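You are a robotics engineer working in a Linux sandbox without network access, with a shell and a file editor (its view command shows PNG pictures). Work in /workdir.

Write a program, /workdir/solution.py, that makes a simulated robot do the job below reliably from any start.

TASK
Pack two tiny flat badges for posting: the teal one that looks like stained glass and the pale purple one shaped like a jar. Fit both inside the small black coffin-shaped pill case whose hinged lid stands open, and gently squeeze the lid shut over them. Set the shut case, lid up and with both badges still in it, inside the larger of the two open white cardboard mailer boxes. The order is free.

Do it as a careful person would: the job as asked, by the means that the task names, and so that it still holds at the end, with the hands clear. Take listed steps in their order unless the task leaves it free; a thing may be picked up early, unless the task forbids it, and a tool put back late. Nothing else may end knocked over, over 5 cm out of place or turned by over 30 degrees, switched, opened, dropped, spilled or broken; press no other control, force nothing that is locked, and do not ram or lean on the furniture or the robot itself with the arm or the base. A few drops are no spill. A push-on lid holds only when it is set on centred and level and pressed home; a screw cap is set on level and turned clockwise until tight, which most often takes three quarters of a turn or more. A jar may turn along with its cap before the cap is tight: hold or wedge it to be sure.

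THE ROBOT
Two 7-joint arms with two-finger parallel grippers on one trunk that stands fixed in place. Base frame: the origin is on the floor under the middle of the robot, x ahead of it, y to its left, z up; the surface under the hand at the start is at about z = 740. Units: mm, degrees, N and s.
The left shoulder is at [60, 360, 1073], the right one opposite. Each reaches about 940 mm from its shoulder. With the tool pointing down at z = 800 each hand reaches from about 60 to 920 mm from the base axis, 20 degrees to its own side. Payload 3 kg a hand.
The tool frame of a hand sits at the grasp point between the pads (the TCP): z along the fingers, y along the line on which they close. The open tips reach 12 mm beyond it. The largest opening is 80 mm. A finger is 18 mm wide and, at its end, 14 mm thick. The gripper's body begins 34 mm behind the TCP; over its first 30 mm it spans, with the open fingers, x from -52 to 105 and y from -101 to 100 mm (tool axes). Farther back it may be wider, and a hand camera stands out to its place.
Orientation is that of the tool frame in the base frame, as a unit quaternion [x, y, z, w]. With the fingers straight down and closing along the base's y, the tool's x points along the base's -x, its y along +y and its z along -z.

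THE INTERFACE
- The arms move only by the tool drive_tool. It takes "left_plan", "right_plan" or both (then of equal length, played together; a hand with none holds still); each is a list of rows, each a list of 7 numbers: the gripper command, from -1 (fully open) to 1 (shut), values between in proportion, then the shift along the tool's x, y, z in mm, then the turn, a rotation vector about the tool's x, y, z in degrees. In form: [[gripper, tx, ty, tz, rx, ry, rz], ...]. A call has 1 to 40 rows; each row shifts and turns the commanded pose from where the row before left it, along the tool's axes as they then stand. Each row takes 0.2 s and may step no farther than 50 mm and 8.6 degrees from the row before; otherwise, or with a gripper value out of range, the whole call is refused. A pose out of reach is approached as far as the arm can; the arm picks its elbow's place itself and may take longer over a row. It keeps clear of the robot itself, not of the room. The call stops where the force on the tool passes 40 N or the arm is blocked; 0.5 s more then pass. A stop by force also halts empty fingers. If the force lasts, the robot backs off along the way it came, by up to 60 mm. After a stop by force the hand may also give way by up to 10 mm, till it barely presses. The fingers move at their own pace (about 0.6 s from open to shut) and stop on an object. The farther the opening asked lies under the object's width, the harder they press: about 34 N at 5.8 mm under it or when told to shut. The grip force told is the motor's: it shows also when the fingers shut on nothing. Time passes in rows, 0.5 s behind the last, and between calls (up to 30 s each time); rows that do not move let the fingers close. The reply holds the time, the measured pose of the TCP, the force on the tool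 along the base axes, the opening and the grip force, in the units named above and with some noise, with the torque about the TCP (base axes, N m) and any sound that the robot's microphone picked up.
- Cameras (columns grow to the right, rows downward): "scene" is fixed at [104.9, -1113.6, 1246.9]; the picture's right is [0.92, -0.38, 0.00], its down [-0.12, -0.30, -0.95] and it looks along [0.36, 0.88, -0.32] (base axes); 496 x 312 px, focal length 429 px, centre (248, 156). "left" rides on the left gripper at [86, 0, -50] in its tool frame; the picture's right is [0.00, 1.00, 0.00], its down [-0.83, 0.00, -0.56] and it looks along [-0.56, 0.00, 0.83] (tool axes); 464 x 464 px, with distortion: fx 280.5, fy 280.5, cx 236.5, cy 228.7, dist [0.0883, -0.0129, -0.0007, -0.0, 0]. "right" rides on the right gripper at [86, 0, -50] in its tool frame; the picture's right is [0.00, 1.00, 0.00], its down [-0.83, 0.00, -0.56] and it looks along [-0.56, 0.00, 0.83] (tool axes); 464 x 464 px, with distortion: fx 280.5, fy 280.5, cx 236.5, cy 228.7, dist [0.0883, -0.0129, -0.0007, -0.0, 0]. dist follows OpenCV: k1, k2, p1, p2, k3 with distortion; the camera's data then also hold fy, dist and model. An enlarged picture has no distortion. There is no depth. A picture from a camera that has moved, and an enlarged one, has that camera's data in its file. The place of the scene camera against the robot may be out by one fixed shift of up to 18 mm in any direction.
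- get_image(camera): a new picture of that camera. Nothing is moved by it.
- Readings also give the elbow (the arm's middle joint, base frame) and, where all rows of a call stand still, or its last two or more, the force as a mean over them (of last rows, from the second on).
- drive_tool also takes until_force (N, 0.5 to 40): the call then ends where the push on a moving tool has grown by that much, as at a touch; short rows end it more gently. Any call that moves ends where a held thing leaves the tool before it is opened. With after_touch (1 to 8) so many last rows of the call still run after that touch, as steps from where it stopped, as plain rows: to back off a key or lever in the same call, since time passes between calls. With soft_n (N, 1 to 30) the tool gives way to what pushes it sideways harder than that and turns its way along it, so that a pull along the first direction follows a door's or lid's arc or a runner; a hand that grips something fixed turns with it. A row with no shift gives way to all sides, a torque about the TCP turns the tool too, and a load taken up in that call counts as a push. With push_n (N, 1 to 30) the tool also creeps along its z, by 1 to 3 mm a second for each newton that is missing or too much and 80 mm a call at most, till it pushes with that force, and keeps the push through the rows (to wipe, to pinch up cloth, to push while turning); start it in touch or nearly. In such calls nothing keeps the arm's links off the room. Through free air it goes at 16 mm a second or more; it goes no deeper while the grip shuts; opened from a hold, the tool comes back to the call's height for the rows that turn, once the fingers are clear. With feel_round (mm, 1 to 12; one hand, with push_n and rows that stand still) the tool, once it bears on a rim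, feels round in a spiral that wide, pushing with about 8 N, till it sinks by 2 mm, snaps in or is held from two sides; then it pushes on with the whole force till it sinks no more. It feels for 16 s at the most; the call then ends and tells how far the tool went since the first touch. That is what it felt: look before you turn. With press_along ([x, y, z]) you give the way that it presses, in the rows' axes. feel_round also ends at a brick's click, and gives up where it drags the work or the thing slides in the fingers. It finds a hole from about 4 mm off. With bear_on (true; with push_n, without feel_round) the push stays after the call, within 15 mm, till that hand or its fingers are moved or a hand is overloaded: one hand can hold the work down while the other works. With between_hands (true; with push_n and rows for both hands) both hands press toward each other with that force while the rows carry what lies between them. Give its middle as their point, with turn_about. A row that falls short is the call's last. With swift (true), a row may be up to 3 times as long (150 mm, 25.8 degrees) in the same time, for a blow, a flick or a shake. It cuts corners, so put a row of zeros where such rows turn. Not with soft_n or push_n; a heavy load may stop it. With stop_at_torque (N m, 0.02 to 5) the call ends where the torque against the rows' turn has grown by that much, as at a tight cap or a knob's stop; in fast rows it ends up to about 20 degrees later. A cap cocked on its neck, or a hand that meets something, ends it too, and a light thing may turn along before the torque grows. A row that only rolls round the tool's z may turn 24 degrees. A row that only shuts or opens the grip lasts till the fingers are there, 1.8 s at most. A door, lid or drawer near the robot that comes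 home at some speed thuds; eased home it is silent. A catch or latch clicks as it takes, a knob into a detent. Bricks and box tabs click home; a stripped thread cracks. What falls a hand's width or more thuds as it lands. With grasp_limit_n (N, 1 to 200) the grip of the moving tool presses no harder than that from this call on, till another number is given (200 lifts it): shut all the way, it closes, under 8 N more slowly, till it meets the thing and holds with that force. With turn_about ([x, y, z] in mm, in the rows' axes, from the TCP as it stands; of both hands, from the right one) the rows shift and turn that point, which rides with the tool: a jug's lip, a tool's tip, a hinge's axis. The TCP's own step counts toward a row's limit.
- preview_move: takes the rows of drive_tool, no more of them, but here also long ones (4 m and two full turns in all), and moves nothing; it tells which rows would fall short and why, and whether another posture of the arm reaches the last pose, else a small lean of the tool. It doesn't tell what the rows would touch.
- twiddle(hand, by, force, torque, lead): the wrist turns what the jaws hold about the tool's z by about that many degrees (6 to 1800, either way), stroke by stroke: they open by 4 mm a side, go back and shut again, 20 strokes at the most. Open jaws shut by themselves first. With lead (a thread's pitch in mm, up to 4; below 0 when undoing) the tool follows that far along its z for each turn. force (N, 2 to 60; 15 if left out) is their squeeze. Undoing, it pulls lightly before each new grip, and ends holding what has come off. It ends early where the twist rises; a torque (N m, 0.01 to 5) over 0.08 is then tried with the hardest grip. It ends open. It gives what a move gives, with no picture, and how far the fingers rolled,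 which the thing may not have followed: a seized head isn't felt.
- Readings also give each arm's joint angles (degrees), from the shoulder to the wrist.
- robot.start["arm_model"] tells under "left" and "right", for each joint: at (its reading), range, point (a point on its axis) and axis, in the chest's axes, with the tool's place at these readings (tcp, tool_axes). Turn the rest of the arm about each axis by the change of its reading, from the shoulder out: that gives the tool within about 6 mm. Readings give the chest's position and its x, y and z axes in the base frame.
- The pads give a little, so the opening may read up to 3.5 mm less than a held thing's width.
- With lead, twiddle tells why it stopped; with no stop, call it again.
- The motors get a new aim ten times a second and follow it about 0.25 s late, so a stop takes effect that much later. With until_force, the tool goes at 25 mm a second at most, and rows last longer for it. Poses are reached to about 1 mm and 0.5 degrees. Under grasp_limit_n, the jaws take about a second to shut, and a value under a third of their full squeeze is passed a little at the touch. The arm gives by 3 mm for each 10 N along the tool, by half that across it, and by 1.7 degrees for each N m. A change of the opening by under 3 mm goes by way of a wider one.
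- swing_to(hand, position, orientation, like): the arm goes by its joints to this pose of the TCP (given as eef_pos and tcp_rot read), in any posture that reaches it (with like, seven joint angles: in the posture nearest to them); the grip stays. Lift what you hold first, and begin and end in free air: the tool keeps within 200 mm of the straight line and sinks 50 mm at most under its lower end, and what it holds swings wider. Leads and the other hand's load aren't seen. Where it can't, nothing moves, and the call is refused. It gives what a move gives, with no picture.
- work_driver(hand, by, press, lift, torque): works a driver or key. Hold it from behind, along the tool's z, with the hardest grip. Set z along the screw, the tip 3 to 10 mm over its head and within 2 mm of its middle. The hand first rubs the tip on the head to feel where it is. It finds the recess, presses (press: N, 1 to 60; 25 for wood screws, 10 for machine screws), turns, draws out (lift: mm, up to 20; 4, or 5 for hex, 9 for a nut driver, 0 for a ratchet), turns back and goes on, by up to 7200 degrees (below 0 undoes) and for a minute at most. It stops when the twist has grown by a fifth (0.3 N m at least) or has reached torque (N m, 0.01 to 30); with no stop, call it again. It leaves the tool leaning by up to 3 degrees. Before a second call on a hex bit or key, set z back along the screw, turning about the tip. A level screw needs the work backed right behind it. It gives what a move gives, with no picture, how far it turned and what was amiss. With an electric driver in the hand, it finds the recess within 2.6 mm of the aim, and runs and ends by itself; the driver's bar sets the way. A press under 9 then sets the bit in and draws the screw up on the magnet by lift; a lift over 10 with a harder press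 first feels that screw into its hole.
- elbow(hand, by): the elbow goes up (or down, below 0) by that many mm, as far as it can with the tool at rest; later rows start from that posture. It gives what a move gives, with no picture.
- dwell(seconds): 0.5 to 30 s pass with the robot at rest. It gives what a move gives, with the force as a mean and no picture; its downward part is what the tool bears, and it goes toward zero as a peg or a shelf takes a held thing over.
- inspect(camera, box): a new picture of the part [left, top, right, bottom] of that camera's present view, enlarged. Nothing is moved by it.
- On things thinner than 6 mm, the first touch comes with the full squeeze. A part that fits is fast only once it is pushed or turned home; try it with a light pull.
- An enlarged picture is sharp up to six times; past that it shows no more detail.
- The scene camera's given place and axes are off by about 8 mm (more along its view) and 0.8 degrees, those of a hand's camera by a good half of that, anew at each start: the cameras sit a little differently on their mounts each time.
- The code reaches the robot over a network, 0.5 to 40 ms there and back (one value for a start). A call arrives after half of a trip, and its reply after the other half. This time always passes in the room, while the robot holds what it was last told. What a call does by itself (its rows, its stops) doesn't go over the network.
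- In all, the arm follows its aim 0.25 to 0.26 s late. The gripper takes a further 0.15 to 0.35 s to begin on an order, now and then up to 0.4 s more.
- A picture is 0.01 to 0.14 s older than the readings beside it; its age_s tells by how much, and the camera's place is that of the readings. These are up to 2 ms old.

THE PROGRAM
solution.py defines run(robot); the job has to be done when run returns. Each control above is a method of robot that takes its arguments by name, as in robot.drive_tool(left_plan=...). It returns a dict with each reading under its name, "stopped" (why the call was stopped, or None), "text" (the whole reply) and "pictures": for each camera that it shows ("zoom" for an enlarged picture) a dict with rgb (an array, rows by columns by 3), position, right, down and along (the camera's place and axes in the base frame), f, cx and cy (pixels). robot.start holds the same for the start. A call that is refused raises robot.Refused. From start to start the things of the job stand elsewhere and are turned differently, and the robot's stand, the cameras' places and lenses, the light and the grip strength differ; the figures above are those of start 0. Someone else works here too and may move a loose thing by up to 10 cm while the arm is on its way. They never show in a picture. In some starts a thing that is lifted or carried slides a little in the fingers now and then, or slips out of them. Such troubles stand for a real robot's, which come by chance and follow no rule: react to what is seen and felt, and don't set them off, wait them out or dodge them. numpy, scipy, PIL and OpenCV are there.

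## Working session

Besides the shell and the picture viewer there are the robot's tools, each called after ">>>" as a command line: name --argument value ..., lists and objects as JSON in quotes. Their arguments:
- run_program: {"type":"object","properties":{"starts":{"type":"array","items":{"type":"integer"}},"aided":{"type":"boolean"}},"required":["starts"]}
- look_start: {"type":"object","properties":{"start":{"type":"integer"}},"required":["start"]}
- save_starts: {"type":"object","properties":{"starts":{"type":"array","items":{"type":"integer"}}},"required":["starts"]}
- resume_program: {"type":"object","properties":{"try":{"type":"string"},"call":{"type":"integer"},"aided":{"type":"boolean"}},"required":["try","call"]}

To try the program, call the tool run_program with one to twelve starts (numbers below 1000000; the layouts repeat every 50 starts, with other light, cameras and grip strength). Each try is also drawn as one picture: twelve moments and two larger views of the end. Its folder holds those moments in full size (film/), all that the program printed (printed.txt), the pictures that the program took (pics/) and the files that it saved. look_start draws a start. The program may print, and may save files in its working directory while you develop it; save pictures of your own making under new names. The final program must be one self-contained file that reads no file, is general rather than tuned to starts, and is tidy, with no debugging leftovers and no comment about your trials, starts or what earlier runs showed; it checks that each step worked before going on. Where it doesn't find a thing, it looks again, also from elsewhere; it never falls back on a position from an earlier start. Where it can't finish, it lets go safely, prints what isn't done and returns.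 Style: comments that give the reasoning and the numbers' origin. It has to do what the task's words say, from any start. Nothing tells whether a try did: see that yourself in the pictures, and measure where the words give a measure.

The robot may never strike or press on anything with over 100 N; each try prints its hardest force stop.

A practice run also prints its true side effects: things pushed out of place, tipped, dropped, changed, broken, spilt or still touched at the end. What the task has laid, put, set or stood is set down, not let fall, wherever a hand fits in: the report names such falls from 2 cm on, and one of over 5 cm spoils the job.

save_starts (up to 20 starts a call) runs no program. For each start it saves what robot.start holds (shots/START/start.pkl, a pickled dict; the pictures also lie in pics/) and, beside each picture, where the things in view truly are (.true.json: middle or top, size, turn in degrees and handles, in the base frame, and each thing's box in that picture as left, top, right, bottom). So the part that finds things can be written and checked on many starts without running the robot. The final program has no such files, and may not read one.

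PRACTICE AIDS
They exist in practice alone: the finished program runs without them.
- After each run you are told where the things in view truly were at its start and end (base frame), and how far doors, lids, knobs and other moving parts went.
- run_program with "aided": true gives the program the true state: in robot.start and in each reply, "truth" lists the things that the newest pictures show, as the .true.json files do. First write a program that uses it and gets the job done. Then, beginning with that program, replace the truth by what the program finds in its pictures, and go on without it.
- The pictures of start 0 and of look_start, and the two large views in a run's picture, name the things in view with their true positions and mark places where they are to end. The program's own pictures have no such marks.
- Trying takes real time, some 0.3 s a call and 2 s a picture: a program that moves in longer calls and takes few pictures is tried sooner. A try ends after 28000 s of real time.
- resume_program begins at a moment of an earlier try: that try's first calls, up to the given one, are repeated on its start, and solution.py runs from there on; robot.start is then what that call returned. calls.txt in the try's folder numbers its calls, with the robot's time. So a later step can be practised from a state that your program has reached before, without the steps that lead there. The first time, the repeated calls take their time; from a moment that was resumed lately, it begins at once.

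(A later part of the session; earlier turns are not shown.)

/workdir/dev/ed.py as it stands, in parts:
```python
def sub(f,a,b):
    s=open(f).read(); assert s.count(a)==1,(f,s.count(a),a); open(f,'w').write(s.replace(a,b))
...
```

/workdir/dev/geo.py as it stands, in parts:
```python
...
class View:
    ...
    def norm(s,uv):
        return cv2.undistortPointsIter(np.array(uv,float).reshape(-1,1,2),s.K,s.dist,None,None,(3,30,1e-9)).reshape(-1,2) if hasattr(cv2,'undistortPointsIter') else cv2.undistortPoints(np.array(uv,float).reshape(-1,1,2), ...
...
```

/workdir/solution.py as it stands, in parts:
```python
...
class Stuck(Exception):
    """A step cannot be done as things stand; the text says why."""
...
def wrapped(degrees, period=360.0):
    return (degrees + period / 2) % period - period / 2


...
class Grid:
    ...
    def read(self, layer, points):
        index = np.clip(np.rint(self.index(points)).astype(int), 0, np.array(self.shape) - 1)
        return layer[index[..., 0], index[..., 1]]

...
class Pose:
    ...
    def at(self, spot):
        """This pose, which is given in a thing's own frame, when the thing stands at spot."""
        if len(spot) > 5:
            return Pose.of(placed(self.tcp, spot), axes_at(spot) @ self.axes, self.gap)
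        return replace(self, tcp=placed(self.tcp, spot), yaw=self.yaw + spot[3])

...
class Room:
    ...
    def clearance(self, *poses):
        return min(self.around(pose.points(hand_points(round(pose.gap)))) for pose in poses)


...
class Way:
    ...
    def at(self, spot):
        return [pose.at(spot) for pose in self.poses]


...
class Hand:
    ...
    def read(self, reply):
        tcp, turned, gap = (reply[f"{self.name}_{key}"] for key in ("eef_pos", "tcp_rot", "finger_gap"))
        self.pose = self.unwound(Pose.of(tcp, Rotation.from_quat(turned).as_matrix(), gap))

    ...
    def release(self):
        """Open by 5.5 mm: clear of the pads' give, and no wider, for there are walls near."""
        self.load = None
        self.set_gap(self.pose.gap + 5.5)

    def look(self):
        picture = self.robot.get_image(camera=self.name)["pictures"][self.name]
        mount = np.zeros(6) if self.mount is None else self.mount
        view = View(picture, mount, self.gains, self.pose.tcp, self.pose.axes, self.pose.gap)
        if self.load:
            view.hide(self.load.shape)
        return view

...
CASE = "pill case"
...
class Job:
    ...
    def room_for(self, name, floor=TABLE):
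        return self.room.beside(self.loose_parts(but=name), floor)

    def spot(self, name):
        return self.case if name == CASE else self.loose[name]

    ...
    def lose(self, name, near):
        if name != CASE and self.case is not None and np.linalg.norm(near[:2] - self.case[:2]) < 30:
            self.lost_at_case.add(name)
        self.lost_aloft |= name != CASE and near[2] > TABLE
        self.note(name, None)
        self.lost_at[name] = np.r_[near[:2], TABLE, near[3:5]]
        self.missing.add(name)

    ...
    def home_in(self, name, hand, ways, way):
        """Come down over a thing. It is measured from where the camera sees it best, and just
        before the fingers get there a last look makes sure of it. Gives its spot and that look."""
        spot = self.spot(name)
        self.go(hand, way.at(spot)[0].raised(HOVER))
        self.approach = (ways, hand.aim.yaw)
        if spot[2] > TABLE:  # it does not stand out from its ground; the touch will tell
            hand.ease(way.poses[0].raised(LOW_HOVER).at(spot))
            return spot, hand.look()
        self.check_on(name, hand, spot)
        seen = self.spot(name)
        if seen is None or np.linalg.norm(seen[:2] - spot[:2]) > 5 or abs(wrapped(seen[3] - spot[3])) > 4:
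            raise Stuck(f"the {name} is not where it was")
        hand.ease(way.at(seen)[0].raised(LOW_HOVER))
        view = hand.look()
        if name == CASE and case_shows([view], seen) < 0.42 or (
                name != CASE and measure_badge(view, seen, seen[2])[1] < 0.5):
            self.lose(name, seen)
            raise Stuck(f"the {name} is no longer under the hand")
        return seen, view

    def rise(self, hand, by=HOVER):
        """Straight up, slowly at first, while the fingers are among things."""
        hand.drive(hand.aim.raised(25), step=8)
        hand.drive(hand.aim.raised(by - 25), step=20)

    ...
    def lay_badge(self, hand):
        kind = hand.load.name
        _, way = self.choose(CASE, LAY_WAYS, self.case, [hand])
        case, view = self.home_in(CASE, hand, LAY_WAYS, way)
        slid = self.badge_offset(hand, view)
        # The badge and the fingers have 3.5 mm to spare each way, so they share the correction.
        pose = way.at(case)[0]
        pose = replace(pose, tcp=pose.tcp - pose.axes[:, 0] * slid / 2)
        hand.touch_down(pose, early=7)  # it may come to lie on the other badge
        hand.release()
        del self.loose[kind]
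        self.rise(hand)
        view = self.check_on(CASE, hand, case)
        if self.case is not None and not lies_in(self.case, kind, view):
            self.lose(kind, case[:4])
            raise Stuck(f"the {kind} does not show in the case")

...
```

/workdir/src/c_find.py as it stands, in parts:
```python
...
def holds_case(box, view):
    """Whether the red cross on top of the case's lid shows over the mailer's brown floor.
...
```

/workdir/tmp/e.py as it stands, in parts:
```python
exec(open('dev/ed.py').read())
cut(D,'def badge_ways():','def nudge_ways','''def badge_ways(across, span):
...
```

View /workdir/tmp/m.png

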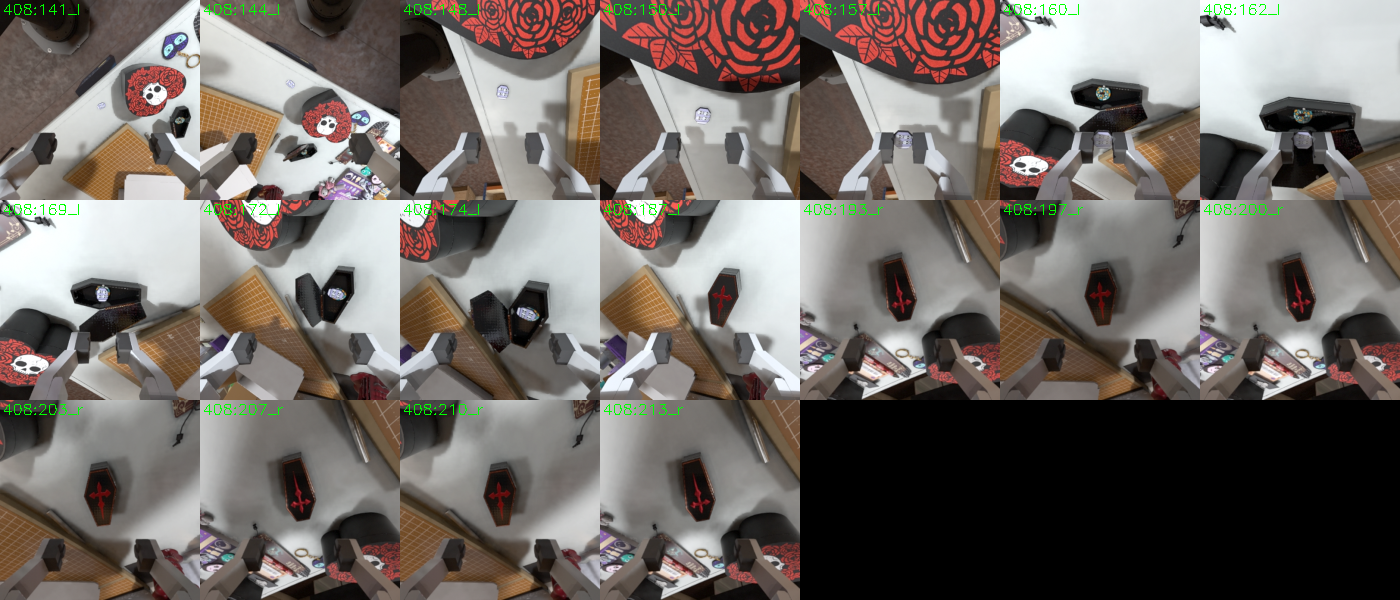

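```bash
cd /workdir && cat > dev/sheet.py <<'EOF'
"""sheet.py RUN start:n,n,n ... -> tmp/m.png"""
import glob,cv2,numpy as np,os,sys
t=[]
for a in sys.argv[2:]:
    s,ns=a.split(':'); nums=set()
    for x in ns.split(','):
        lo,_,hi=x.partition('-'); nums|=set(range(int(lo),int(hi or lo)+1))
    for p in sorted(glob.glob(f'runs/{sys.argv[1]}_start{s}/pics/*.png')):
        if int(os.path.basename(p).split('_')[0]) in nums:
            im=cv2.imread(p); im=np.uint8(255*(im/255.)**0.75)
            if os.environ.get('CROP'): im=im[90:370,96:376]
            im=cv2.resize(im,(200,200),interpolation=cv2.INTER_AREA); cv2.putText(im,s+':'+os.path.basename(p)[:5],(2,14),0,.5,(0,255,0),1); t.append(im)
while len(t)%7: t.append(np.zeros_like(t[0]))
cv2.imwrite('tmp/m.png',np.vstack([np.hstack(t[i:i+7]) for i in range(0,len(t),7)]))
EOF
CROP=1 python3 dev/sheet.py 044 404:121,156,165 407:117,153,162,180,183,203-260
```

```text
(no output)
```

View /workdir/tmp/m.png

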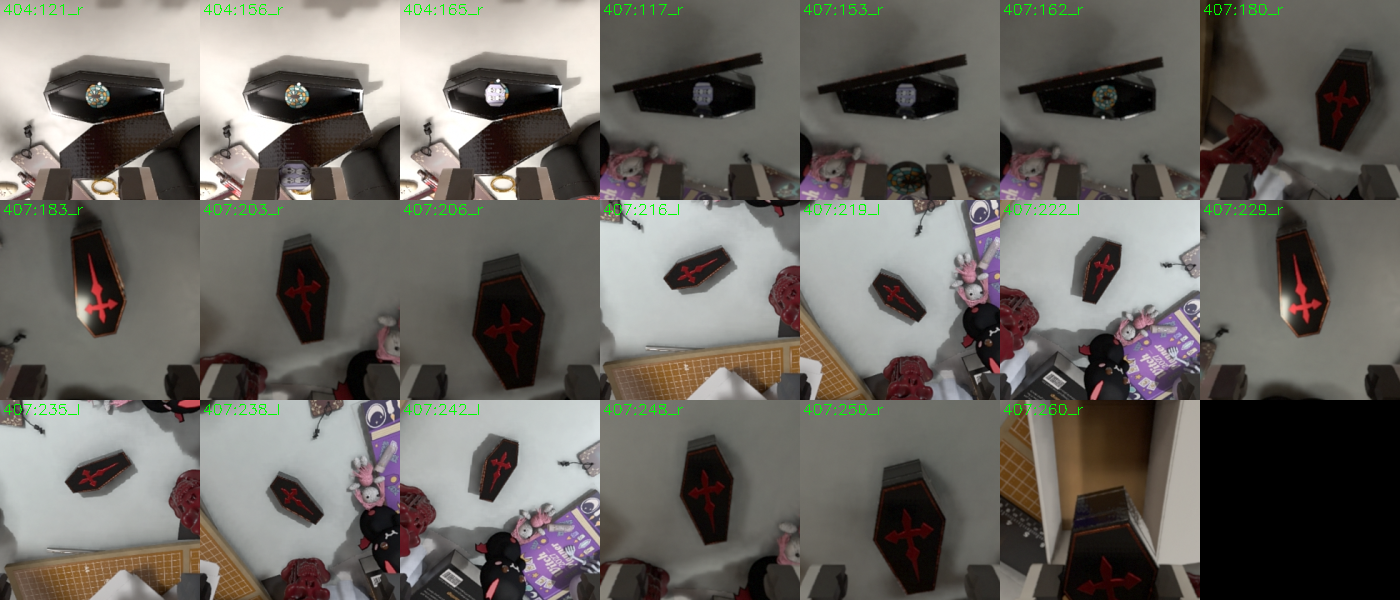

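```bash
cd /workdir && cp -r src tmp/src_ctx13b && python3 - <<'EOF'
exec(open('dev/ed.py').read())
sub(F,'''        seen = self.spot(name)
        if seen is None or np.linalg.norm(seen[:2] - spot[:2]) > 5 or abs(wrapped(seen[3] - spot[3])) > 4:
            raise Stuck(f"the {name} is not where it was")
''','''        seen = self.spot(name)
        if seen is None:
            raise Stuck(f"the {name} does not show where it was")
        # From opposite sides the camera's own error counts twice, up to 6 mm in all. So a shift that
        # the way has room for passes, and a larger one is no reason to try the other side.
        slack = np.clip(self.room_for(name).clearance(*way.at(spot)), 5, 10)
        if np.linalg.norm(seen[:2] - spot[:2]) > slack or abs(wrapped(seen[3] - spot[3])) > 4:
            self.approach = None
            raise Stuck(f"the {name} is not where it was")
''')
sub(F,'''        hand.release()
        self.rise(hand, 125)
        self.boxed = holds_case(self.box, hand.look())
        if not self.boxed:
            self.lose(CASE, np.r_[self.box, 0])
''','''        hand.release()
        self.lose(CASE, np.r_[self.box, 0])  # unless it shows in the mailer, it has to be looked for
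        self.rise(hand, 125)
        self.boxed = holds_case(self.box, hand.look())
''')
EOF
sh mk.sh final && awk 'length>110{print FILENAME": "FNR}' solution.py; cp solution.py tmp/solution_ctx13b.py; sed -n '/^def holds_case/,/^def flap_tip/p' src/c_find.py
```

```text
1983 solution.py
def holds_case(box, view):
    """Whether the red cross on top of the case's lid shows over the mailer's brown floor.
    It has some 350 square mm, and red outdoes green in it twice as much as in the floor."""
    grid, z = Grid.around(box, 100, 1.0), box[2] + CASE_TOP
    red, green, blue = cv2.split(log_colours(view, grid, z))
    cross = (red > green + 0.7) & (blue > green - 0.2) & view.flat_clear(grid, z)
    return np.sum(cross & grid.covered(box_parts(box))) > 90


def flap_tip(end):
```

>>> run_program --starts '[410,411,412,413,414,415,416,417,418,419]'

```text
start 410: the program ran to its end; ended at 291 s after 170 calls; force stops 0; side effects: none; picture: runs/045_start410/film.png
truly, at the start (base frame, mm): stained glass badge middle [436.0, -124.0, 741.0], turned -121.0 degrees; hinged pill case middle [602.0, 43.0, 748.0], turned -132.0 degrees; skull jar badge middle [448.0, -177.0, 741.0], turned -102.0 degrees; pill case lid middle [622.0, 67.0, 772.0], turned to 115.0 degrees (shut 0.0, open 115.0); large white mailer box top [750.0, -211.0, 762.0], turned -132.0 degrees; right dust flap of the large white mailer box middle [687.0, -277.0, 844.0], turned to 125.0 degrees (shut 0.0, open 200.0); lid of the large white mailer box middle [672.0, -140.0, 817.0], turned to 192.4 degrees (shut 0.0, open 205.0); tuck of the large white mailer box middle [628.0, -100.0, 806.0], turned to 86.0 degrees (shut 0.0, open 90.0); spider pen middle [456.0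, 202.0, 747.0], turned -95.0 degrees; coffin box lid middle [459.0, 348.0, 782.0], turned -90.0 degrees; bookmark middle [485.0, 173.0, 745.0], turned -90.0 degrees; pen button middle [529.0, 197.0, 746.0], slid to -0.0 (shut 0.0, open 5.0); sticky note pack middle [460.0, 246.0, 744.0], turned -90.0 degrees; skull charm middle [521.0, 234.0, 743.0], turned -90.0 degrees; feather page marker middle [451.0, 187.0, 743.0], turned -90.0 degrees; heart box lid middle [420.0, 31.0, 786.0], turned -90.0 degrees
truly, at the end (base frame, mm): hinged pill case middle [753.0, -200.0, 770.0], turned 154.0 degrees; pill case lid middle [754.0, -202.0, 781.0], turned to -0.0 degrees (shut 0.0, open 115.0); coffin box lid middle [459.0, 348.0, 782.0], turned -90.0 degrees; printed zip pouch middle [455.0, 506.0, 756.0], its own corners [[398.0, 591.0, 753.0], [370.0, 430.0, 754.0], [548.0, 401.0, 759.0], [557.0, 633.0, 757.0]], 97% lying open; cat keychain middle [451.0, -598.0, 742.0], turned -90.0 degrees; key ring middle [504.0, -606.0, 742.0], turned to 0.0 degrees (shut -80.0, open 80.0); coffin box middle [459.0, 348.0, 759.0], turned -90.0 degrees; skeleton sock middle [467.0, 619.0, 747.0], its own corners [[399.0, 647.0, 741.0], [344.0, 517.0, 738.0], [629.0, 602.0, 747.0], [641.0, 670.0, 742.0]], 100% lying open; ghost earrings on card middle [435.0, 293.0, 747.0], turned -90.0 degrees; postage stamp badge middle [550.0, -500.0, 741.0], turned -90.0 degrees; oval ghost plaque middle [470.0, -800.0, 742.0], turned -90.0 degrees; skeleton hand on backing card middle [613.0, 514.0, 743.0], turned -90.0 degrees; potion bottle ornament middle [597.0, 378.0, 748.0], turned -90.0 degrees; potion bottle ornament middle [603.0, 394.0, 744.0], turned -90.0 degrees; rag doll charm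 middle [542.0, 303.0, 747.0], turned -90.0 degrees; skeleton sock middle [479.0, 677.0, 741.0], its own corners [[387.0, 717.0, 742.0], [332.0, 600.0, 708.0], [646.0, 630.0, 746.0], [658.0, 719.0, 743.0]], 100% lying open
truly, parts that move: pill case lid turns from 0 (shut) to 115 (open) degrees: 115 at the start, 0 to 115 on the way, -0 at the end; right dust flap of the large white mailer box turns from 0 (shut) to 200 (open) degrees: 125 at the start, 125 to 125 on the way, 125 at the end; lid of the large white mailer box turns from 0 (shut) to 205 (open) degrees: 192.4 at the start, 192.4 to 192.5 on the way, 192.5 at the end; tuck of the large white mailer box turns from 0 (shut) to 90 (open) degrees: 86 at the start, 86 to 86 on the way, 86 at the end; pen button slides from 0 (shut) to 5 (open) mm: -0 at the start, -0 to -0 on the way, -0 at the end; key ring turns from -80 (shut) to 80 (open) degrees: 0 at the start, -0.1 to 0 on the way, 0 at the end; key ring turns from -80 (shut) to 80 (open) degrees: -0.1 at the start, -0.1 to -0.1 on the way, -0.1 at the end; key ring turns from -80 (shut) to 80 (open) degrees: 0 at the start, 0 to 0 on the way, 0 at the end
Setback: the pill case is no longer under the hand.
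Done.

start 411: the program ran to its end; ended at 334 s after 187 calls; force stops 0; side effects: none; picture: runs/045_start411/film.png
truly, at the start (base frame, mm): stained glass badge middle [312.0, -340.0, 741.0], turned -115.0 degrees; hinged pill case middle [610.0, 83.0, 748.0], turned -11.0 degrees; skull jar badge middle [338.0, -182.0, 741.0], turned -177.0 degrees; pill case lid middle [579.0, 88.0, 772.0], turned to 115.0 degrees (shut 0.0, open 115.0); large white mailer box top [700.0, -211.0, 762.0], turned -132.0 degrees; right dust flap of the large white mailer box middle [637.0, -277.0, 844.0], turned to 125.0 degrees (shut 0.0, open 200.0); lid of the large white mailer box middle [622.0, -140.0, 817.0], turned to 192.4 degrees (shut 0.0, open 205.0); tuck of the large white mailer box middle [578.0, -100.0, 806.0], turned to 86.0 degrees (shut 0.0, open 90.0); plush bat middle [677.0, 186.0, 793.0]; sealed tube of pins middle [586.0, 217.0, 756.0], turned -65.0 degrees; string doll middle [608.0, 185.0, 752.0], turned -90.0 degrees; melting skull figurine middle [743.0, 36.0, 800.0], turned -90.0 degrees; pen button middle [479.0, 197.0, 746.0], slid to -0.0 (shut 0.0, open 5.0); skeleton arm middle [600.0, 275.0, 753.0], turned to 0.8 degrees (shut -45.0, open 45.0); left dust flap of the large white mailer box middle [754.0, -149.0, 848.0], turned to 96.0 degrees (shut 0.0, open 200.0); large white mailer box middle [700.0, -211.0, 794.0], turned -132.0 degrees
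truly, at the end (base frame, mm): hinged pill case middle [703.0, -216.0, 770.0], turned -28.0 degrees; pill case lid middle [703.0, -214.0, 781.0], turned to -0.0 degrees (shut 0.0, open 115.0); coffin box lid middle [409.0, 348.0, 782.0], turned -90.0 degrees; printed zip pouch middle [405.0, 506.0, 756.0], its own corners [[348.0, 591.0, 753.0], [320.0, 430.0, 754.0], [498.0, 401.0, 759.0], [507.0, 633.0, 757.0]], 97% lying open; cat keychain middle [401.0, -598.0, 742.0], turned -90.0 degrees; key ring middle [454.0, -606.0, 742.0], turned to 0.0 degrees (shut -80.0, open 80.0); back long flap of the tall grey carton middle [622.0, 736.0, 976.0], turned to 91.0 degrees (shut 0.0, open 200.0); coffin box middle [409.0, 348.0, 759.0], turned -90.0 degrees; skeleton sock middle [417.0, 619.0, 747.0], its own corners [[349.0, 647.0, 741.0], [294.0, 517.0, 738.0], [579.0, 602.0, 747.0], [591.0, 670.0, 742.0]], 100% lying open; skeleton hand on backing card middle [563.0, 515.0, 743.0], turned -90.0 degrees; potion bottle ornament middle [547.0, 378.0, 748.0], turned -90.0 degrees; postage stamp badge middle [500.0, -500.0, 741.0], turned -90.0 degrees; postal scale tare button middle [614.0, -655.0, 759.0], slid to -0.0 (shut 0.0, open 2.0); right end flap of the tall grey carton middle [510.0, 836.0, 971.0], turned to 100.0 degrees (shut 0.0, open 200.0); ghost earrings on card middle [385.0, 293.0, 747.0], turned -90.0 degrees; power key of the postal scale middle [614.0, -545.0, 759.0], slid to -0.0 (shut 0.0, open 2.0)
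truly, parts that move: pill case lid turns from 0 (shut) to 115 (open) degrees: 115 at the start, 0 to 115 on the way, -0 at the end; right dust flap of the large white mailer box turns from 0 (shut) to 200 (open) degrees: 125 at the start, 125 to 125 on the way, 125 at the end; lid of the large white mailer box turns from 0 (shut) to 205 (open) degrees: 192.4 at the start, 192.4 to 192.5 on the way, 192.5 at the end; tuck of the large white mailer box turns from 0 (shut) to 90 (open) degrees: 86 at the start, 86 to 86 on the way, 86 at the end; pen button slides from 0 (shut) to 5 (open) mm: -0 at the start, -0 to -0 on the way, -0 at the end; skeleton arm turns from -45 (shut) to 45 (open) degrees: 0.8 at the start, 0.8 to 0.8 on the way, 0.8 at the end; left dust flap of the large white mailer box turns from 0 (shut) to 200 (open) degrees: 96 at the start, 96 to 96 on the way, 96 at the end; power key of the postal scale slides from 0 (shut) to 2 (open) mm: -0 at the start, -0 to -0 on the way, -0 at the end
Done.

start 412: the program ran to its end; ended at 350 s after 206 calls; force stops 0; side effects: none; picture: runs/045_start412/film.png
truly, at the start (base frame, mm): stained glass badge middle [529.0, -361.0, 741.0], turned 5.0 degrees; hinged pill case middle [724.0, 143.0, 748.0], turned -139.0 degrees; skull jar badge middle [593.0, 71.0, 741.0], turned -41.0 degrees; pill case lid middle [747.0, 165.0, 772.0], turned to 115.0 degrees (shut 0.0, open 115.0); large white mailer box top [800.0, -161.0, 762.0], turned -132.0 degrees; spider pen middle [506.0, 252.0, 747.0], turned -95.0 degrees; bookmark middle [535.0, 223.0, 745.0], turned -90.0 degrees; feather page marker middle [501.0, 237.0, 743.0], turned -90.0 degrees; right dust flap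 of the large white mailer box middle [737.0, -227.0, 844.0], turned to 125.0 degrees (shut 0.0, open 200.0); feather page marker middle [502.0, 234.0, 742.0], turned -90.0 degrees; feather page marker middle [504.0, 229.0, 741.0], turned -90.0 degrees; sticky note pack middle [510.0, 296.0, 744.0], turned -90.0 degrees; pen button middle [579.0, 247.0, 746.0], slid to -0.0 (shut 0.0, open 5.0); key ring middle [498.0, 190.0, 742.0], turned to -0.1 degrees (shut -80.0, open 80.0); heart box lid middle [470.0, 81.0, 786.0], turned -90.0 degrees; skull charm middle [571.0, 284.0, 743.0], turned -90.0 degrees
truly, at the end (base frame, mm): hinged pill case middle [809.0, -145.0, 770.0], turned 154.0 degrees; skull jar badge middle [807.0, -151.0, 766.0], turned -17.0 degrees; pill case lid middle [809.0, -147.0, 781.0], turned to -0.0 degrees (shut 0.0, open 115.0); cat keychain middle [501.0, -548.0, 742.0], turned -90.0 degrees; key ring middle [554.0, -556.0, 742.0], turned to 0.0 degrees (shut -80.0, open 80.0); oval ghost plaque middle [520.0, -750.0, 742.0], turned -90.0 degrees; postage stamp badge middle [600.0, -450.0, 741.0], turned -90.0 degrees; postal scale tare button middle [714.0, -605.0, 759.0], slid to -0.0 (shut 0.0, open 2.0); jointed skeleton toy middle [701.0, 375.0, 774.0], turned -90.0 degrees; bookmark middle [535.0, 223.0, 745.0], turned -90.0 degrees; printed pumpkin middle [705.0, -720.0, 767.0], turned -90.0 degrees
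truly, parts that move: pill case lid turns from 0 (shut) to 115 (open) degrees: 115 at the start, 0 to 115 on the way, -0 at the end; right dust flap of the large white mailer box turns from 0 (shut) to 200 (open) degrees: 125 at the start, 125 to 125 on the way, 125 at the end; pen button slides from 0 (shut) to 5 (open) mm: -0 at the start, -0 to -0 on the way, -0 at the end; key ring turns from -80 (shut) to 80 (open) degrees: -0.1 at the start, -0.1 to 0 on the way, 0 at the end; skeleton leg turns from -45 (shut) to 45 (open) degrees: -15 at the start, -15 to 9.3 on the way, 9.3 at the end; tuck of the large white mailer box turns from 0 (shut) to 90 (open) degrees: 86 at the start, 86 to 86 on the way, 86 at the end; lid of the large white mailer box turns from 0 (shut) to 205 (open) degrees: 192.4 at the start, 192.4 to 192.5 on the way, 192.5 at the end; left dust flap of the large white mailer box turns from 0 (shut) to 200 (open) degrees: 96 at the start, 96 to 96 on the way, 96 at the end
Setback: the teal badge is no longer under the hand.
Done.

start 413: the program ran to its end; ended at 335 s after 185 calls; force stops 0; side effects: none; picture: runs/045_start413/film.png
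truly, at the start (base frame, mm): stained glass badge middle [553.0, -365.0, 741.0], turned 38.0 degrees; hinged pill case middle [746.0, 106.0, 748.0], turned -13.0 degrees; skull jar badge middle [485.0, -127.0, 741.0], turned -107.0 degrees; pill case lid middle [715.0, 112.0, 772.0], turned to 115.0 degrees (shut 0.0, open 115.0); large white mailer box top [800.0, -161.0, 762.0], turned -132.0 degrees; right dust flap of the large white mailer box middle [737.0, -227.0, 844.0], turned to 125.0 degrees (shut 0.0, open 200.0); lid of the large white mailer box middle [722.0, -90.0, 817.0], turned to 192.4 degrees (shut 0.0, open 205.0); tuck of the large white mailer box middle [678.0, -50.0, 806.0], turned to 86.0 degrees (shut 0.0, open 90.0); small coffin box lid middle [735.0, -389.0, 772.0], turned -90.0 degrees; large white mailer box middle [800.0, -161.0, 794.0], turned -132.0 degrees; tuck of the brown mailer box middle [895.0, -334.0, 884.0], turned to 78.0 degrees (shut 0.0, open 90.0); small coffin box middle [735.0, -389.0, 755.0], turned -90.0 degrees; left dust flap of the large white mailer box middle [854.0, -99.0, 848.0], turned to 96.0 degrees (shut 0.0, open 200.0); right dust flap of the brown mailer box middle [828.0, -396.0, 810.0], turned to 96.0 degrees (shut 0.0, open 200.0); gridded measuring board middle [764.0, -135.0, 752.0], turned -85.0 degrees; heart box lid middle [470.0, 81.0, 786.0], turned -90.0 degrees
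truly, at the end (base frame, mm): hinged pill case middle [809.0, -155.0, 770.0], turned -27.0 degrees; pill case lid middle [809.0, -153.0, 781.0], turned to -0.0 degrees (shut 0.0, open 115.0); coffin box lid middle [509.0, 398.0, 782.0], turned -90.0 degrees; printed zip pouch middle [505.0, 556.0, 756.0], its own corners [[448.0, 641.0, 753.0], [420.0, 480.0, 754.0], [598.0, 451.0, 759.0], [607.0, 683.0, 757.0]], 97% lying open; coffin box middle [509.0, 398.0, 759.0], turned -90.0 degrees; cat keychain middle [501.0, -548.0, 742.0], turned -90.0 degrees; ghost earrings on card middle [485.0, 343.0, 747.0], turned -90.0 degrees; key ring middle [554.0, -556.0, 742.0], turned to 0.0 degrees (shut -80.0, open 80.0); oval ghost plaque middle [520.0, -750.0, 742.0], turned -90.0 degrees; sticky note pack middle [510.0, 296.0, 744.0], turned -90.0 degrees; rag doll charm middle [592.0, 353.0, 747.0], turned -90.0 degrees; skeleton sock middle [517.0, 669.0, 747.0], its own corners [[449.0, 697.0, 741.0], [394.0, 567.0, 738.0], [679.0, 652.0, 747.0], [691.0, 720.0, 742.0]], 100% lying open; potion bottle ornament middle [647.0, 428.0, 748.0], turned -90.0 degrees; zombie charm middle [587.0, 314.0, 741.0], turned -90.0 degrees; spider pen middle [506.0, 252.0, 747.0], turned -95.0 degrees; postage stamp badge middle [600.0, -450.0, 741.0], turned -90.0 degrees
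truly, parts that move: pill case lid turns from 0 (shut) to 115 (open) degrees: 115 at the start, 0 to 115 on the way, -0 at the end; right dust flap of the large white mailer box turns from 0 (shut) to 200 (open) degrees: 125 at the start, 125 to 125 on the way, 125 at the end; lid of the large white mailer box turns from 0 (shut) to 205 (open) degrees: 192.4 at the start, 192.4 to 192.4 on the way, 192.4 at the end; tuck of the large white mailer box turns from 0 (shut) to 90 (open) degrees: 86 at the start, 86 to 86 on the way, 86 at the end; tuck of the brown mailer box turns from 0 (shut) to 90 (open) degrees: 78 at the start, 78 to 78 on the way, 78 at the end; left dust flap of the large white mailer box turns from 0 (shut) to 200 (open) degrees: 96 at the start, 96 to 96 on the way, 96 at the end; right dust flap of the brown mailer box turns from 0 (shut) to 200 (open) degrees: 96 at the start, 96 to 96 on the way, 96 at the end; pen button slides from 0 (shut) to 5 (open) mm: -0 at the start, -0 to -0 on the way, -0 at the end
Setback: the teal badge does not show in the case.
Done.

start 414: the program ran to its end; ended at 343 s after 205 calls; force stops 0; side effects: none; picture: runs/045_start414/film.png
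truly, at the start (base frame, mm): stained glass badge middle [455.0, -169.0, 741.0], turned -118.0 degrees; hinged pill case middle [689.0, 85.0, 748.0], turned 136.0 degrees; skull jar badge middle [610.0, 18.0, 741.0], turned -80.0 degrees; pill case lid middle [712.0, 64.0, 772.0], turned to 115.0 degrees (shut 0.0, open 115.0); right dust flap of the large white mailer box middle [737.0, -277.0, 844.0], turned to 125.0 degrees (shut 0.0, open 200.0); tuck of the large white mailer box middle [678.0, -100.0, 806.0], turned to 86.0 degrees (shut 0.0, open 90.0); lid of the large white mailer box middle [722.0, -140.0, 817.0], turned to 192.4 degrees (shut 0.0, open 205.0); coffin box lid middle [509.0, 348.0, 782.0], turned -90.0 degrees; spider pen middle [506.0, 202.0, 747.0], turned -95.0 degrees; steel rod middle [649.0, -52.0, 744.0], turned -90.0 degrees; pen button middle [579.0, 197.0, 746.0], slid to -0.0 (shut 0.0, open 5.0); bookmark middle [535.0, 173.0, 745.0], turned -90.0 degrees; sticky note pack middle [510.0, 246.0, 744.0], turned -90.0 degrees; skull charm middle [571.0, 234.0, 743.0], turned -90.0 degrees; feather page marker middle [501.0, 187.0, 743.0], turned -90.0 degrees; feather page marker middle [502.0, 184.0, 742.0], turned -90.0 degrees
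truly, at the end (base frame, mm): stained glass badge middle [802.0, -208.0, 766.0], turned 137.0 degrees; hinged pill case middle [804.0, -202.0, 770.0], turned 155.0 degrees; skull jar badge middle [802.0, -207.0, 769.0], turned 164.0 degrees; pill case lid middle [804.0, -204.0, 781.0], turned to -0.0 degrees (shut 0.0, open 115.0); coffin box lid middle [509.0, 348.0, 782.0], turned -90.0 degrees; printed zip pouch middle [505.0, 506.0, 756.0], its own corners [[448.0, 591.0, 753.0], [420.0, 430.0, 754.0], [598.0, 401.0, 759.0], [607.0, 633.0, 757.0]], 97% lying open; cat keychain middle [501.0, -598.0, 742.0], turned -90.0 degrees; coffin box middle [509.0, 348.0, 759.0], turned -90.0 degrees; key ring middle [554.0, -606.0, 742.0], turned to 0.0 degrees (shut -80.0, open 80.0); skeleton sock middle [517.0, 619.0, 747.0], its own corners [[449.0, 647.0, 741.0], [394.0, 517.0, 738.0], [679.0, 602.0, 747.0], [691.0, 670.0, 742.0]], 100% lying open; ghost earrings on card middle [485.0, 293.0, 747.0], turned -90.0 degrees; oval ghost plaque middle [520.0, -800.0, 742.0], turned -90.0 degrees; postage stamp badge middle [600.0, -500.0, 741.0], turned -90.0 degrees; skeleton sock middle [529.0, 677.0, 741.0], its own corners [[437.0, 717.0, 742.0], [382.0, 600.0, 708.0], [696.0, 630.0, 746.0], [708.0, 719.0, 743.0]], 100% lying open; back long flap of the tall grey carton middle [722.0, 736.0, 976.0], turned to 91.0 degrees (shut 0.0, open 200.0); potion bottle ornament middle [647.0, 378.0, 748.0], turned -90.0 degrees
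truly, parts that move: pill case lid turns from 0 (shut) to 115 (open) degrees: 115 at the start, -0 to 115 on the way, -0 at the end; right dust flap of the large white mailer box turns from 0 (shut) to 200 (open) degrees: 125 at the start, 125 to 125 on the way, 125 at the end; tuck of the large white mailer box turns from 0 (shut) to 90 (open) degrees: 86 at the start, 86 to 86 on the way, 86 at the end; lid of the large white mailer box turns from 0 (shut) to 205 (open) degrees: 192.4 at the start, 192.4 to 192.5 on the way, 192.5 at the end; pen button slides from 0 (shut) to 5 (open) mm: -0 at the start, -0 to -0 on the way, -0 at the end; key ring turns from -80 (shut) to 80 (open) degrees: -0.1 at the start, -0.1 to 0 on the way, 0 at the end; back long flap of the tall grey carton turns from 0 (shut) to 200 (open) degrees: 91 at the start, 91 to 91 on the way, 91 at the end; right end flap of the tall grey carton turns from 0 (shut) to 200 (open) degrees: 100 at the start, 100 to 100 on the way, 100 at the end
Setback: the pill case is no longer under the hand.
Done.

start 415: the program ran to its end; ended at 282 s after 159 calls; force stops 0; side effects: none; picture: runs/045_start415/film.png
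truly, at the start (base frame, mm): stained glass badge middle [526.0, -369.0, 741.0], turned 151.0 degrees; hinged pill case middle [662.0, 122.0, 748.0], turned 130.0 degrees; skull jar badge middle [427.0, -26.0, 741.0], turned 149.0 degrees; pill case lid middle [682.0, 98.0, 772.0], turned to 115.0 degrees (shut 0.0, open 115.0); coffin box lid middle [509.0, 398.0, 782.0], turned -90.0 degrees; spider pen middle [506.0, 252.0, 747.0], turned -95.0 degrees; sticky note pack middle [510.0, 296.0, 744.0], turned -90.0 degrees; feather page marker middle [501.0, 237.0, 743.0], turned -90.0 degrees; bookmark middle [535.0, 223.0, 745.0], turned -90.0 degrees; feather page marker middle [502.0, 234.0, 742.0], turned -90.0 degrees; feather page marker middle [504.0, 229.0, 741.0], turned -90.0 degrees; pen button middle [579.0, 247.0, 746.0], slid to -0.0 (shut 0.0, open 5.0); skull charm middle [571.0, 284.0, 743.0], turned -90.0 degrees; ghost earrings on card middle [485.0, 343.0, 747.0], turned -90.0 degrees; key ring middle [498.0, 190.0, 742.0], turned to -0.1 degrees (shut -80.0, open 80.0); zombie charm middle [587.0, 314.0, 741.0], turned -90.0 degrees
truly, at the end (base frame, mm): stained glass badge middle [815.0, -153.0, 766.0], turned 145.0 degrees; hinged pill case middle [811.0, -158.0, 770.0], turned -25.0 degrees; skull jar badge middle [812.0, -151.0, 769.0], turned -13.0 degrees; pill case lid middle [810.0, -156.0, 781.0], turned to -0.0 degrees (shut 0.0, open 115.0); coffin box lid middle [509.0, 398.0, 782.0], turned -90.0 degrees; printed zip pouch middle [505.0, 556.0, 756.0], its own corners [[448.0, 641.0, 753.0], [420.0, 480.0, 754.0], [598.0, 451.0, 759.0], [607.0, 683.0, 757.0]], 97% lying open; coffin box middle [509.0, 398.0, 759.0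], turned -90.0 degrees; cat keychain middle [501.0, -548.0, 742.0], turned -90.0 degrees; ghost earrings on card middle [485.0, 343.0, 747.0], turned -90.0 degrees; key ring middle [554.0, -556.0, 742.0], turned to 0.0 degrees (shut -80.0, open 80.0); oval ghost plaque middle [520.0, -750.0, 742.0], turned -90.0 degrees; sticky note pack middle [510.0, 296.0, 744.0], turned -90.0 degrees; rag doll charm middle [592.0, 353.0, 747.0], turned -90.0 degrees; potion bottle ornament middle [647.0, 428.0, 748.0], turned -90.0 degrees; zombie charm middle [587.0, 314.0, 741.0], turned -90.0 degrees; spider pen middle [506.0, 252.0, 747.0], turned -95.0 degrees
truly, parts that move: pill case lid turns from 0 (shut) to 115 (open) degrees: 115 at the start, 0 to 115 on the way, -0 at the end; pen button slides from 0 (shut) to 5 (open) mm: -0 at the start, -0 to -0 on the way, -0 at the end; key ring turns from -80 (shut) to 80 (open) degrees: -0.1 at the start, -0.1 to 0 on the way, 0 at the end; skeleton leg turns from -45 (shut) to 45 (open) degrees: -15 at the start, -15 to 9.3 on the way, -15 at the end; tuck of the large white mailer box turns from 0 (shut) to 90 (open) degrees: 86 at the start, 86 to 86 on the way, 86 at the end; key ring turns from -80 (shut) to 80 (open) degrees: 0 at the start, 0 to 0 on the way, 0 at the end; lid of the large white mailer box turns from 0 (shut) to 205 (open) degrees: 192.4 at the start, 192.4 to 192.6 on the way, 192.6 at the end; key ring turns from -80 (shut) to 80 (open) degrees: -0.1 at the start, -0.1 to -0.1 on the way, -0.1 at the end
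Done.

start 416: the program ran to its end; ended at 321 s after 191 calls; force stops 0; side effects: none; picture: runs/045_start416/film.png
truly, at the start (base frame, mm): hinged pill case middle [556.0, 71.0, 748.0], turned 93.0 degrees; skull jar badge middle [523.0, 135.0, 741.0], turned 1.0 degrees; pill case lid middle [558.0, 40.0, 772.0], turned to 115.0 degrees (shut 0.0, open 115.0); large white mailer box top [750.0, -161.0, 762.0], turned -132.0 degrees; right dust flap of the large white mailer box middle [687.0, -227.0, 844.0], turned to 125.0 degrees (shut 0.0, open 200.0); lid of the large white mailer box middle [672.0, -90.0, 817.0], turned to 192.4 degrees (shut 0.0, open 205.0); tuck of the large white mailer box middle [628.0, -50.0, 806.0], turned to 86.0 degrees (shut 0.0, open 90.0); plush bat middle [727.0, 236.0, 793.0]; large white mailer box middle [750.0, -161.0, 794.0], turned -132.0 degrees; left dust flap of the large white mailer box middle [804.0, -99.0, 848.0], turned to 96.0 degrees (shut 0.0, open 200.0); sealed tube of pins middle [636.0, 267.0, 756.0], turned -65.0 degrees; pen button middle [529.0, 247.0, 746.0], slid to -0.0 (shut 0.0, open 5.0); tuck of the brown mailer box middle [845.0, -334.0, 884.0], turned to 78.0 degrees (shut 0.0, open 90.0); bookmark middle [485.0, 223.0, 745.0], turned -90.0 degrees; heart box lid middle [420.0, 81.0, 786.0], turned -90.0 degrees; string doll middle [658.0, 235.0, 752.0], turned -90.0 degrees
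truly, at the end (base frame, mm): hinged pill case middle [752.0, -166.0, 770.0], turned -27.0 degrees; pill case lid middle [752.0, -164.0, 781.0], turned to -0.0 degrees (shut 0.0, open 115.0); coffin box lid middle [459.0, 398.0, 782.0], turned -90.0 degrees; printed zip pouch middle [455.0, 556.0, 756.0], its own corners [[398.0, 641.0, 753.0], [370.0, 480.0, 754.0], [548.0, 451.0, 759.0], [557.0, 683.0, 757.0]], 97% lying open; coffin box middle [459.0, 398.0, 759.0], turned -90.0 degrees; cat keychain middle [451.0, -548.0, 742.0], turned -90.0 degrees; key ring middle [504.0, -556.0, 742.0], turned to 0.0 degrees (shut -80.0, open 80.0); ghost earrings on card middle [435.0, 343.0, 747.0], turned -90.0 degrees; oval ghost plaque middle [470.0, -750.0, 742.0], turned -90.0 degrees; rag doll charm middle [542.0, 353.0, 747.0], turned -90.0 degrees; potion bottle ornament middle [597.0, 428.0, 748.0], turned -90.0 degrees; potion bottle ornament middle [603.0, 444.0, 744.0], turned -90.0 degrees; sticky note pack middle [460.0, 296.0, 744.0], turned -90.0 degrees; skeleton leg middle [588.0, 361.0, 754.0], turned to -15.0 degrees (shut -45.0, open 45.0); potion bottle ornament middle [635.0, 432.0, 746.0], turned -90.0 degrees; skeleton hand on backing card middle [613.0, 564.0, 743.0], turned -90.0 degrees
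truly, parts that move: pill case lid turns from 0 (shut) to 115 (open) degrees: 115 at the start, -0 to 115 on the way, -0 at the end; right dust flap of the large white mailer box turns from 0 (shut) to 200 (open) degrees: 125 at the start, 125 to 125 on the way, 125 at the end; lid of the large white mailer box turns from 0 (shut) to 205 (open) degrees: 192.4 at the start, 192.4 to 192.6 on the way, 192.6 at the end; tuck of the large white mailer box turns from 0 (shut) to 90 (open) degrees: 86 at the start, 86 to 86 on the way, 86 at the end; left dust flap of the large white mailer box turns from 0 (shut) to 200 (open) degrees: 96 at the start, 96 to 96 on the way, 96 at the end; pen button slides from 0 (shut) to 5 (open) mm: -0 at the start, -0 to -0 on the way, -0 at the end; tuck of the brown mailer box turns from 0 (shut) to 90 (open) degrees: 78 at the start, 78 to 78 on the way, 78 at the end; skeleton leg turns from -45 (shut) to 45 (open) degrees: 9.3 at the start, -15 to 9.3 on the way, -15 at the end
Setback: the pill case is no longer under the hand.
Done.

start 417: the program ran to its end; ended at 382 s after 210 calls; force stops 0; side effects: none; picture: runs/045_start417/film.png
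truly, at the start (base frame, mm): stained glass badge middle [522.0, -323.0, 741.0], turned 175.0 degrees; hinged pill case middle [720.0, 150.0, 748.0], turned 0.0 degrees; skull jar badge middle [427.0, -144.0, 741.0], turned -166.0 degrees; pill case lid middle [689.0, 149.0, 772.0], turned to 115.0 degrees (shut 0.0, open 115.0); large white mailer box top [800.0, -160.0, 762.0], turned -132.0 degrees; right dust flap of the large white mailer box middle [737.0, -227.0, 844.0], turned to 125.0 degrees (shut 0.0, open 200.0); lid of the large white mailer box middle [722.0, -90.0, 817.0], turned to 192.4 degrees (shut 0.0, open 205.0); tuck of the large white mailer box middle [678.0, -49.0, 806.0], turned to 86.0 degrees (shut 0.0, open 90.0); large white mailer box middle [800.0, -160.0, 794.0], turned -132.0 degrees; plush bat middle [777.0, 236.0, 793.0]; left dust flap of the large white mailer box middle [854.0, -98.0, 848.0], turned to 96.0 degrees (shut 0.0, open 200.0); gridded measuring board middle [764.0, -134.0, 752.0], turned -85.0 degrees; sealed tube of pins middle [685.0, 267.0, 756.0], turned -65.0 degrees; steel rod middle [649.0, -2.0, 744.0], turned -90.0 degrees; string doll middle [708.0, 235.0, 752.0], turned -90.0 degrees; skeleton arm middle [700.0, 325.0, 753.0], turned to 0.8 degrees (shut -45.0, open 45.0)
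truly, at the end (base frame, mm): hinged pill case middle [811.0, -153.0, 770.0], turned -27.0 degrees; pill case lid middle [811.0, -151.0, 781.0], turned to -0.0 degrees (shut 0.0, open 115.0); cat keychain middle [501.0, -548.0, 742.0], turned -90.0 degrees; key ring middle [555.0, -556.0, 742.0], turned to 0.0 degrees (shut -80.0, open 80.0); oval ghost plaque middle [520.0, -750.0, 742.0], turned -90.0 degrees; postage stamp badge middle [600.0, -450.0, 741.0], turned -90.0 degrees; postal scale tare button middle [714.0, -605.0, 759.0], slid to -0.0 (shut 0.0, open 2.0); bookmark middle [535.0, 223.0, 745.0], turned -90.0 degrees; printed pumpkin middle [705.0, -720.0, 767.0], turned -90.0 degrees
truly, parts that move: pill case lid turns from 0 (shut) to 115 (open) degrees: 115 at the start, 0 to 115 on the way, -0 at the end; right dust flap of the large white mailer box turns from 0 (shut) to 200 (open) degrees: 125 at the start, 125 to 125 on the way, 125 at the end; lid of the large white mailer box turns from 0 (shut) to 205 (open) degrees: 192.4 at the start, 192.4 to 192.8 on the way, 192.8 at the end; tuck of the large white mailer box turns from 0 (shut) to 90 (open) degrees: 86 at the start, 86 to 86 on the way, 86 at the end; left dust flap of the large white mailer box turns from 0 (shut) to 200 (open) degrees: 96 at the start, 96 to 96 on the way, 96 at the end; skeleton arm turns from -45 (shut) to 45 (open) degrees: 0.8 at the start, 0.8 to 0.8 on the way, 0.8 at the end; skeleton leg turns from -45 (shut) to 45 (open) degrees: 9.3 at the start, 9.3 to 9.3 on the way, 9.3 at the end; pen button slides from 0 (shut) to 5 (open) mm: -0 at the start, -0 to -0 on the way, -0 at the end
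Setback: the teal badge is no longer under the hand.
Setback: the teal badge does not show in the case.
Setback: the right hand did not get to [ 812. -148.  953.].
Setback: the right hand did not get to [ 420. -620. 1080.].
Done.

start 418: the program ran to its end; ended at 453 s after 254 calls; force stops 0; side effects: none; picture: runs/045_start418/film.png
truly, at the start (base frame, mm): stained glass badge middle [411.0, -243.0, 741.0], turned -53.0 degrees; hinged pill case middle [589.0, 94.0, 748.0], turned -3.0 degrees; pill case lid middle [558.0, 95.0, 772.0], turned to 115.0 degrees (shut 0.0, open 115.0); large white mailer box top [750.0, -161.0, 762.0], turned -132.0 degrees; right dust flap of the large white mailer box middle [687.0, -227.0, 844.0], turned to 125.0 degrees (shut 0.0, open 200.0); lid of the large white mailer box middle [672.0, -90.0, 817.0], turned to 192.4 degrees (shut 0.0, open 205.0); tuck of the large white mailer box middle [628.0, -50.0, 806.0], turned to 86.0 degrees (shut 0.0, open 90.0); left dust flap of the large white mailer box middle [804.0, -99.0, 848.0], turned to 96.0 degrees (shut 0.0, open 200.0); large white mailer box middle [750.0, -161.0, 794.0], turned -132.0 degrees; plush bat middle [727.0, 236.0, 793.0]; pen button middle [529.0, 247.0, 746.0], slid to -0.0 (shut 0.0, open 5.0); sealed tube of pins middle [636.0, 267.0, 756.0], turned -65.0 degrees; tuck of the brown mailer box middle [845.0, -334.0, 884.0], turned to 78.0 degrees (shut 0.0, open 90.0); bookmark middle [485.0, 223.0, 745.0], turned -90.0 degrees; skull charm middle [521.0, 284.0, 743.0], turned -90.0 degrees; skeleton leg middle [592.0, 336.0, 753.0], turned to 9.3 degrees (shut -45.0, open 45.0)
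truly, at the end (base frame, mm): hinged pill case middle [759.0, -157.0, 770.0], turned -30.0 degrees; pill case lid middle [759.0, -155.0, 781.0], turned to -0.0 degrees (shut 0.0, open 115.0); coffin box lid middle [459.0, 398.0, 782.0], turned -90.0 degrees; coffin box middle [459.0, 398.0, 759.0], turned -90.0 degrees; cat keychain middle [451.0, -548.0, 742.0], turned -90.0 degrees; key ring middle [504.0, -556.0, 742.0], turned to 0.0 degrees (shut -80.0, open 80.0); ghost earrings on card middle [435.0, 343.0, 747.0], turned -90.0 degrees; oval ghost plaque middle [470.0, -750.0, 742.0], turned -90.0 degrees; rag doll charm middle [542.0, 353.0, 747.0], turned -90.0 degrees; potion bottle ornament middle [597.0, 428.0, 748.0], turned -90.0 degrees; sticky note pack middle [460.0, 296.0, 744.0], turned -90.0 degrees; skeleton leg middle [588.0, 361.0, 754.0], turned to -15.0 degrees (shut -45.0, open 45.0); zombie charm middle [537.0, 314.0, 741.0], turned -90.0 degrees; skeleton leg middle [592.0, 336.0, 753.0], turned to 9.3 degrees (shut -45.0, open 45.0); postage stamp badge middle [550.0, -450.0, 741.0], turned -90.0 degrees; skull charm middle [521.0, 284.0, 743.0], turned -90.0 degrees
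truly, parts that move: pill case lid turns from 0 (shut) to 115 (open) degrees: 115 at the start, -0 to 115 on the way, -0 at the end; right dust flap of the large white mailer box turns from 0 (shut) to 200 (open) degrees: 125 at the start, 125 to 125 on the way, 125 at the end; lid of the large white mailer box turns from 0 (shut) to 205 (open) degrees: 192.4 at the start, 192.4 to 192.5 on the way, 192.5 at the end; tuck of the large white mailer box turns from 0 (shut) to 90 (open) degrees: 86 at the start, 86 to 86 on the way, 86 at the end; left dust flap of the large white mailer box turns from 0 (shut) to 200 (open) degrees: 96 at the start, 96 to 96 on the way, 96 at the end; pen button slides from 0 (shut) to 5 (open) mm: -0 at the start, -0 to -0 on the way, -0 at the end; tuck of the brown mailer box turns from 0 (shut) to 90 (open) degrees: 78 at the start, 78 to 78 on the way, 78 at the end; skeleton leg turns from -45 (shut) to 45 (open) degrees: 9.3 at the start, -15 to 9.3 on the way, -15 at the end
Setback: the teal badge does not show in the case.
Setback: the jar badge has slid in the fingers.
Setback: the jar badge slipped out of the fingers.
Done.

start 419: the program ran to its end; ended at 299 s after 176 calls; force stops 0; side effects: none; picture: runs/045_start419/film.png
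truly, at the start (base frame, mm): hinged pill case middle [608.0, 137.0, 748.0], turned -158.0 degrees; pill case lid middle [637.0, 149.0, 772.0], turned to 115.0 degrees (shut 0.0, open 115.0); large white mailer box top [700.0, -161.0, 762.0], turned -132.0 degrees; right dust flap of the large white mailer box middle [637.0, -227.0, 844.0], turned to 125.0 degrees (shut 0.0, open 200.0); lid of the large white mailer box middle [622.0, -90.0, 817.0], turned to 192.4 degrees (shut 0.0, open 205.0); tuck of the brown mailer box middle [795.0, -334.0, 884.0], turned to 78.0 degrees (shut 0.0, open 90.0); large white mailer box middle [700.0, -161.0, 794.0], turned -132.0 degrees; tuck of the large white mailer box middle [578.0, -50.0, 806.0], turned to 86.0 degrees (shut 0.0, open 90.0); left dust flap of the large white mailer box middle [754.0, -99.0, 848.0], turned to 96.0 degrees (shut 0.0, open 200.0); small coffin box lid middle [635.0, -389.0, 772.0], turned -90.0 degrees; right dust flap of the brown mailer box middle [728.0, -396.0, 810.0], turned to 96.0 degrees (shut 0.0, open 200.0); gridded measuring board middle [664.0, -135.0, 752.0], turned -85.0 degrees; lid of the brown mailer box middle [795.0, -344.0, 834.0], turned to 104.0 degrees (shut 0.0, open 205.0); small coffin box middle [635.0, -389.0, 755.0], turned -90.0 degrees; plush bat middle [677.0, 236.0, 793.0]; sealed tube of pins middle [586.0, 267.0, 756.0], turned -65.0 degrees
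truly, at the end (base frame, mm): hinged pill case middle [704.0, -154.0, 770.0], turned 153.0 degrees; pill case lid middle [704.0, -156.0, 781.0], turned to -0.0 degrees (shut 0.0, open 115.0); coffin box lid middle [409.0, 398.0, 782.0], turned -90.0 degrees; coffin box middle [409.0, 398.0, 759.0], turned -90.0 degrees; key ring middle [454.0, -556.0, 742.0], turned to 0.0 degrees (shut -80.0, open 80.0); cat keychain middle [401.0, -548.0, 742.0], turned -90.0 degrees; oval ghost plaque middle [420.0, -750.0, 742.0], turned -90.0 degrees; ghost earrings on card middle [385.0, 343.0, 747.0], turned -90.0 degrees; rag doll charm middle [492.0, 353.0, 747.0], turned -90.0 degrees; skeleton leg middle [538.0, 361.0, 754.0], turned to -15.0 degrees (shut -45.0, open 45.0); postal scale tare button middle [614.0, -605.0, 759.0], slid to -0.0 (shut 0.0, open 2.0); skeleton leg middle [542.0, 336.0, 753.0], turned to 9.3 degrees (shut -45.0, open 45.0); jointed skeleton toy middle [601.0, 375.0, 774.0], turned -90.0 degrees; sticky note pack middle [410.0, 296.0, 744.0], turned -90.0 degrees; printed pumpkin middle [605.0, -720.0, 767.0], turned -90.0 degrees; zombie charm middle [487.0, 314.0, 741.0], turned -90.0 degrees
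truly, parts that move: pill case lid turns from 0 (shut) to 115 (open) degrees: 115 at the start, -0 to 115 on the way, -0 at the end; right dust flap of the large white mailer box turns from 0 (shut) to 200 (open) degrees: 125 at the start, 125 to 125 on the way, 125 at the end; lid of the large white mailer box turns from 0 (shut) to 205 (open) degrees: 192.4 at the start, 192.4 to 192.6 on the way, 192.6 at the end; tuck of the brown mailer box turns from 0 (shut) to 90 (open) degrees: 78 at the start, 78 to 78 on the way, 78 at the end; tuck of the large white mailer box turns from 0 (shut) to 90 (open) degrees: 86 at the start, 86 to 86 on the way, 86 at the end; left dust flap of the large white mailer box turns from 0 (shut) to 200 (open) degrees: 96 at the start, 96 to 96 on the way, 96 at the end; right dust flap of the brown mailer box turns from 0 (shut) to 200 (open) degrees: 96 at the start, 96 to 96 on the way, 96 at the end; lid of the brown mailer box turns from 0 (shut) to 205 (open) degrees: 104 at the start, 104 to 104 on the way, 104 at the end
Setback: the jar badge slipped out of the fingers.
Done.
```

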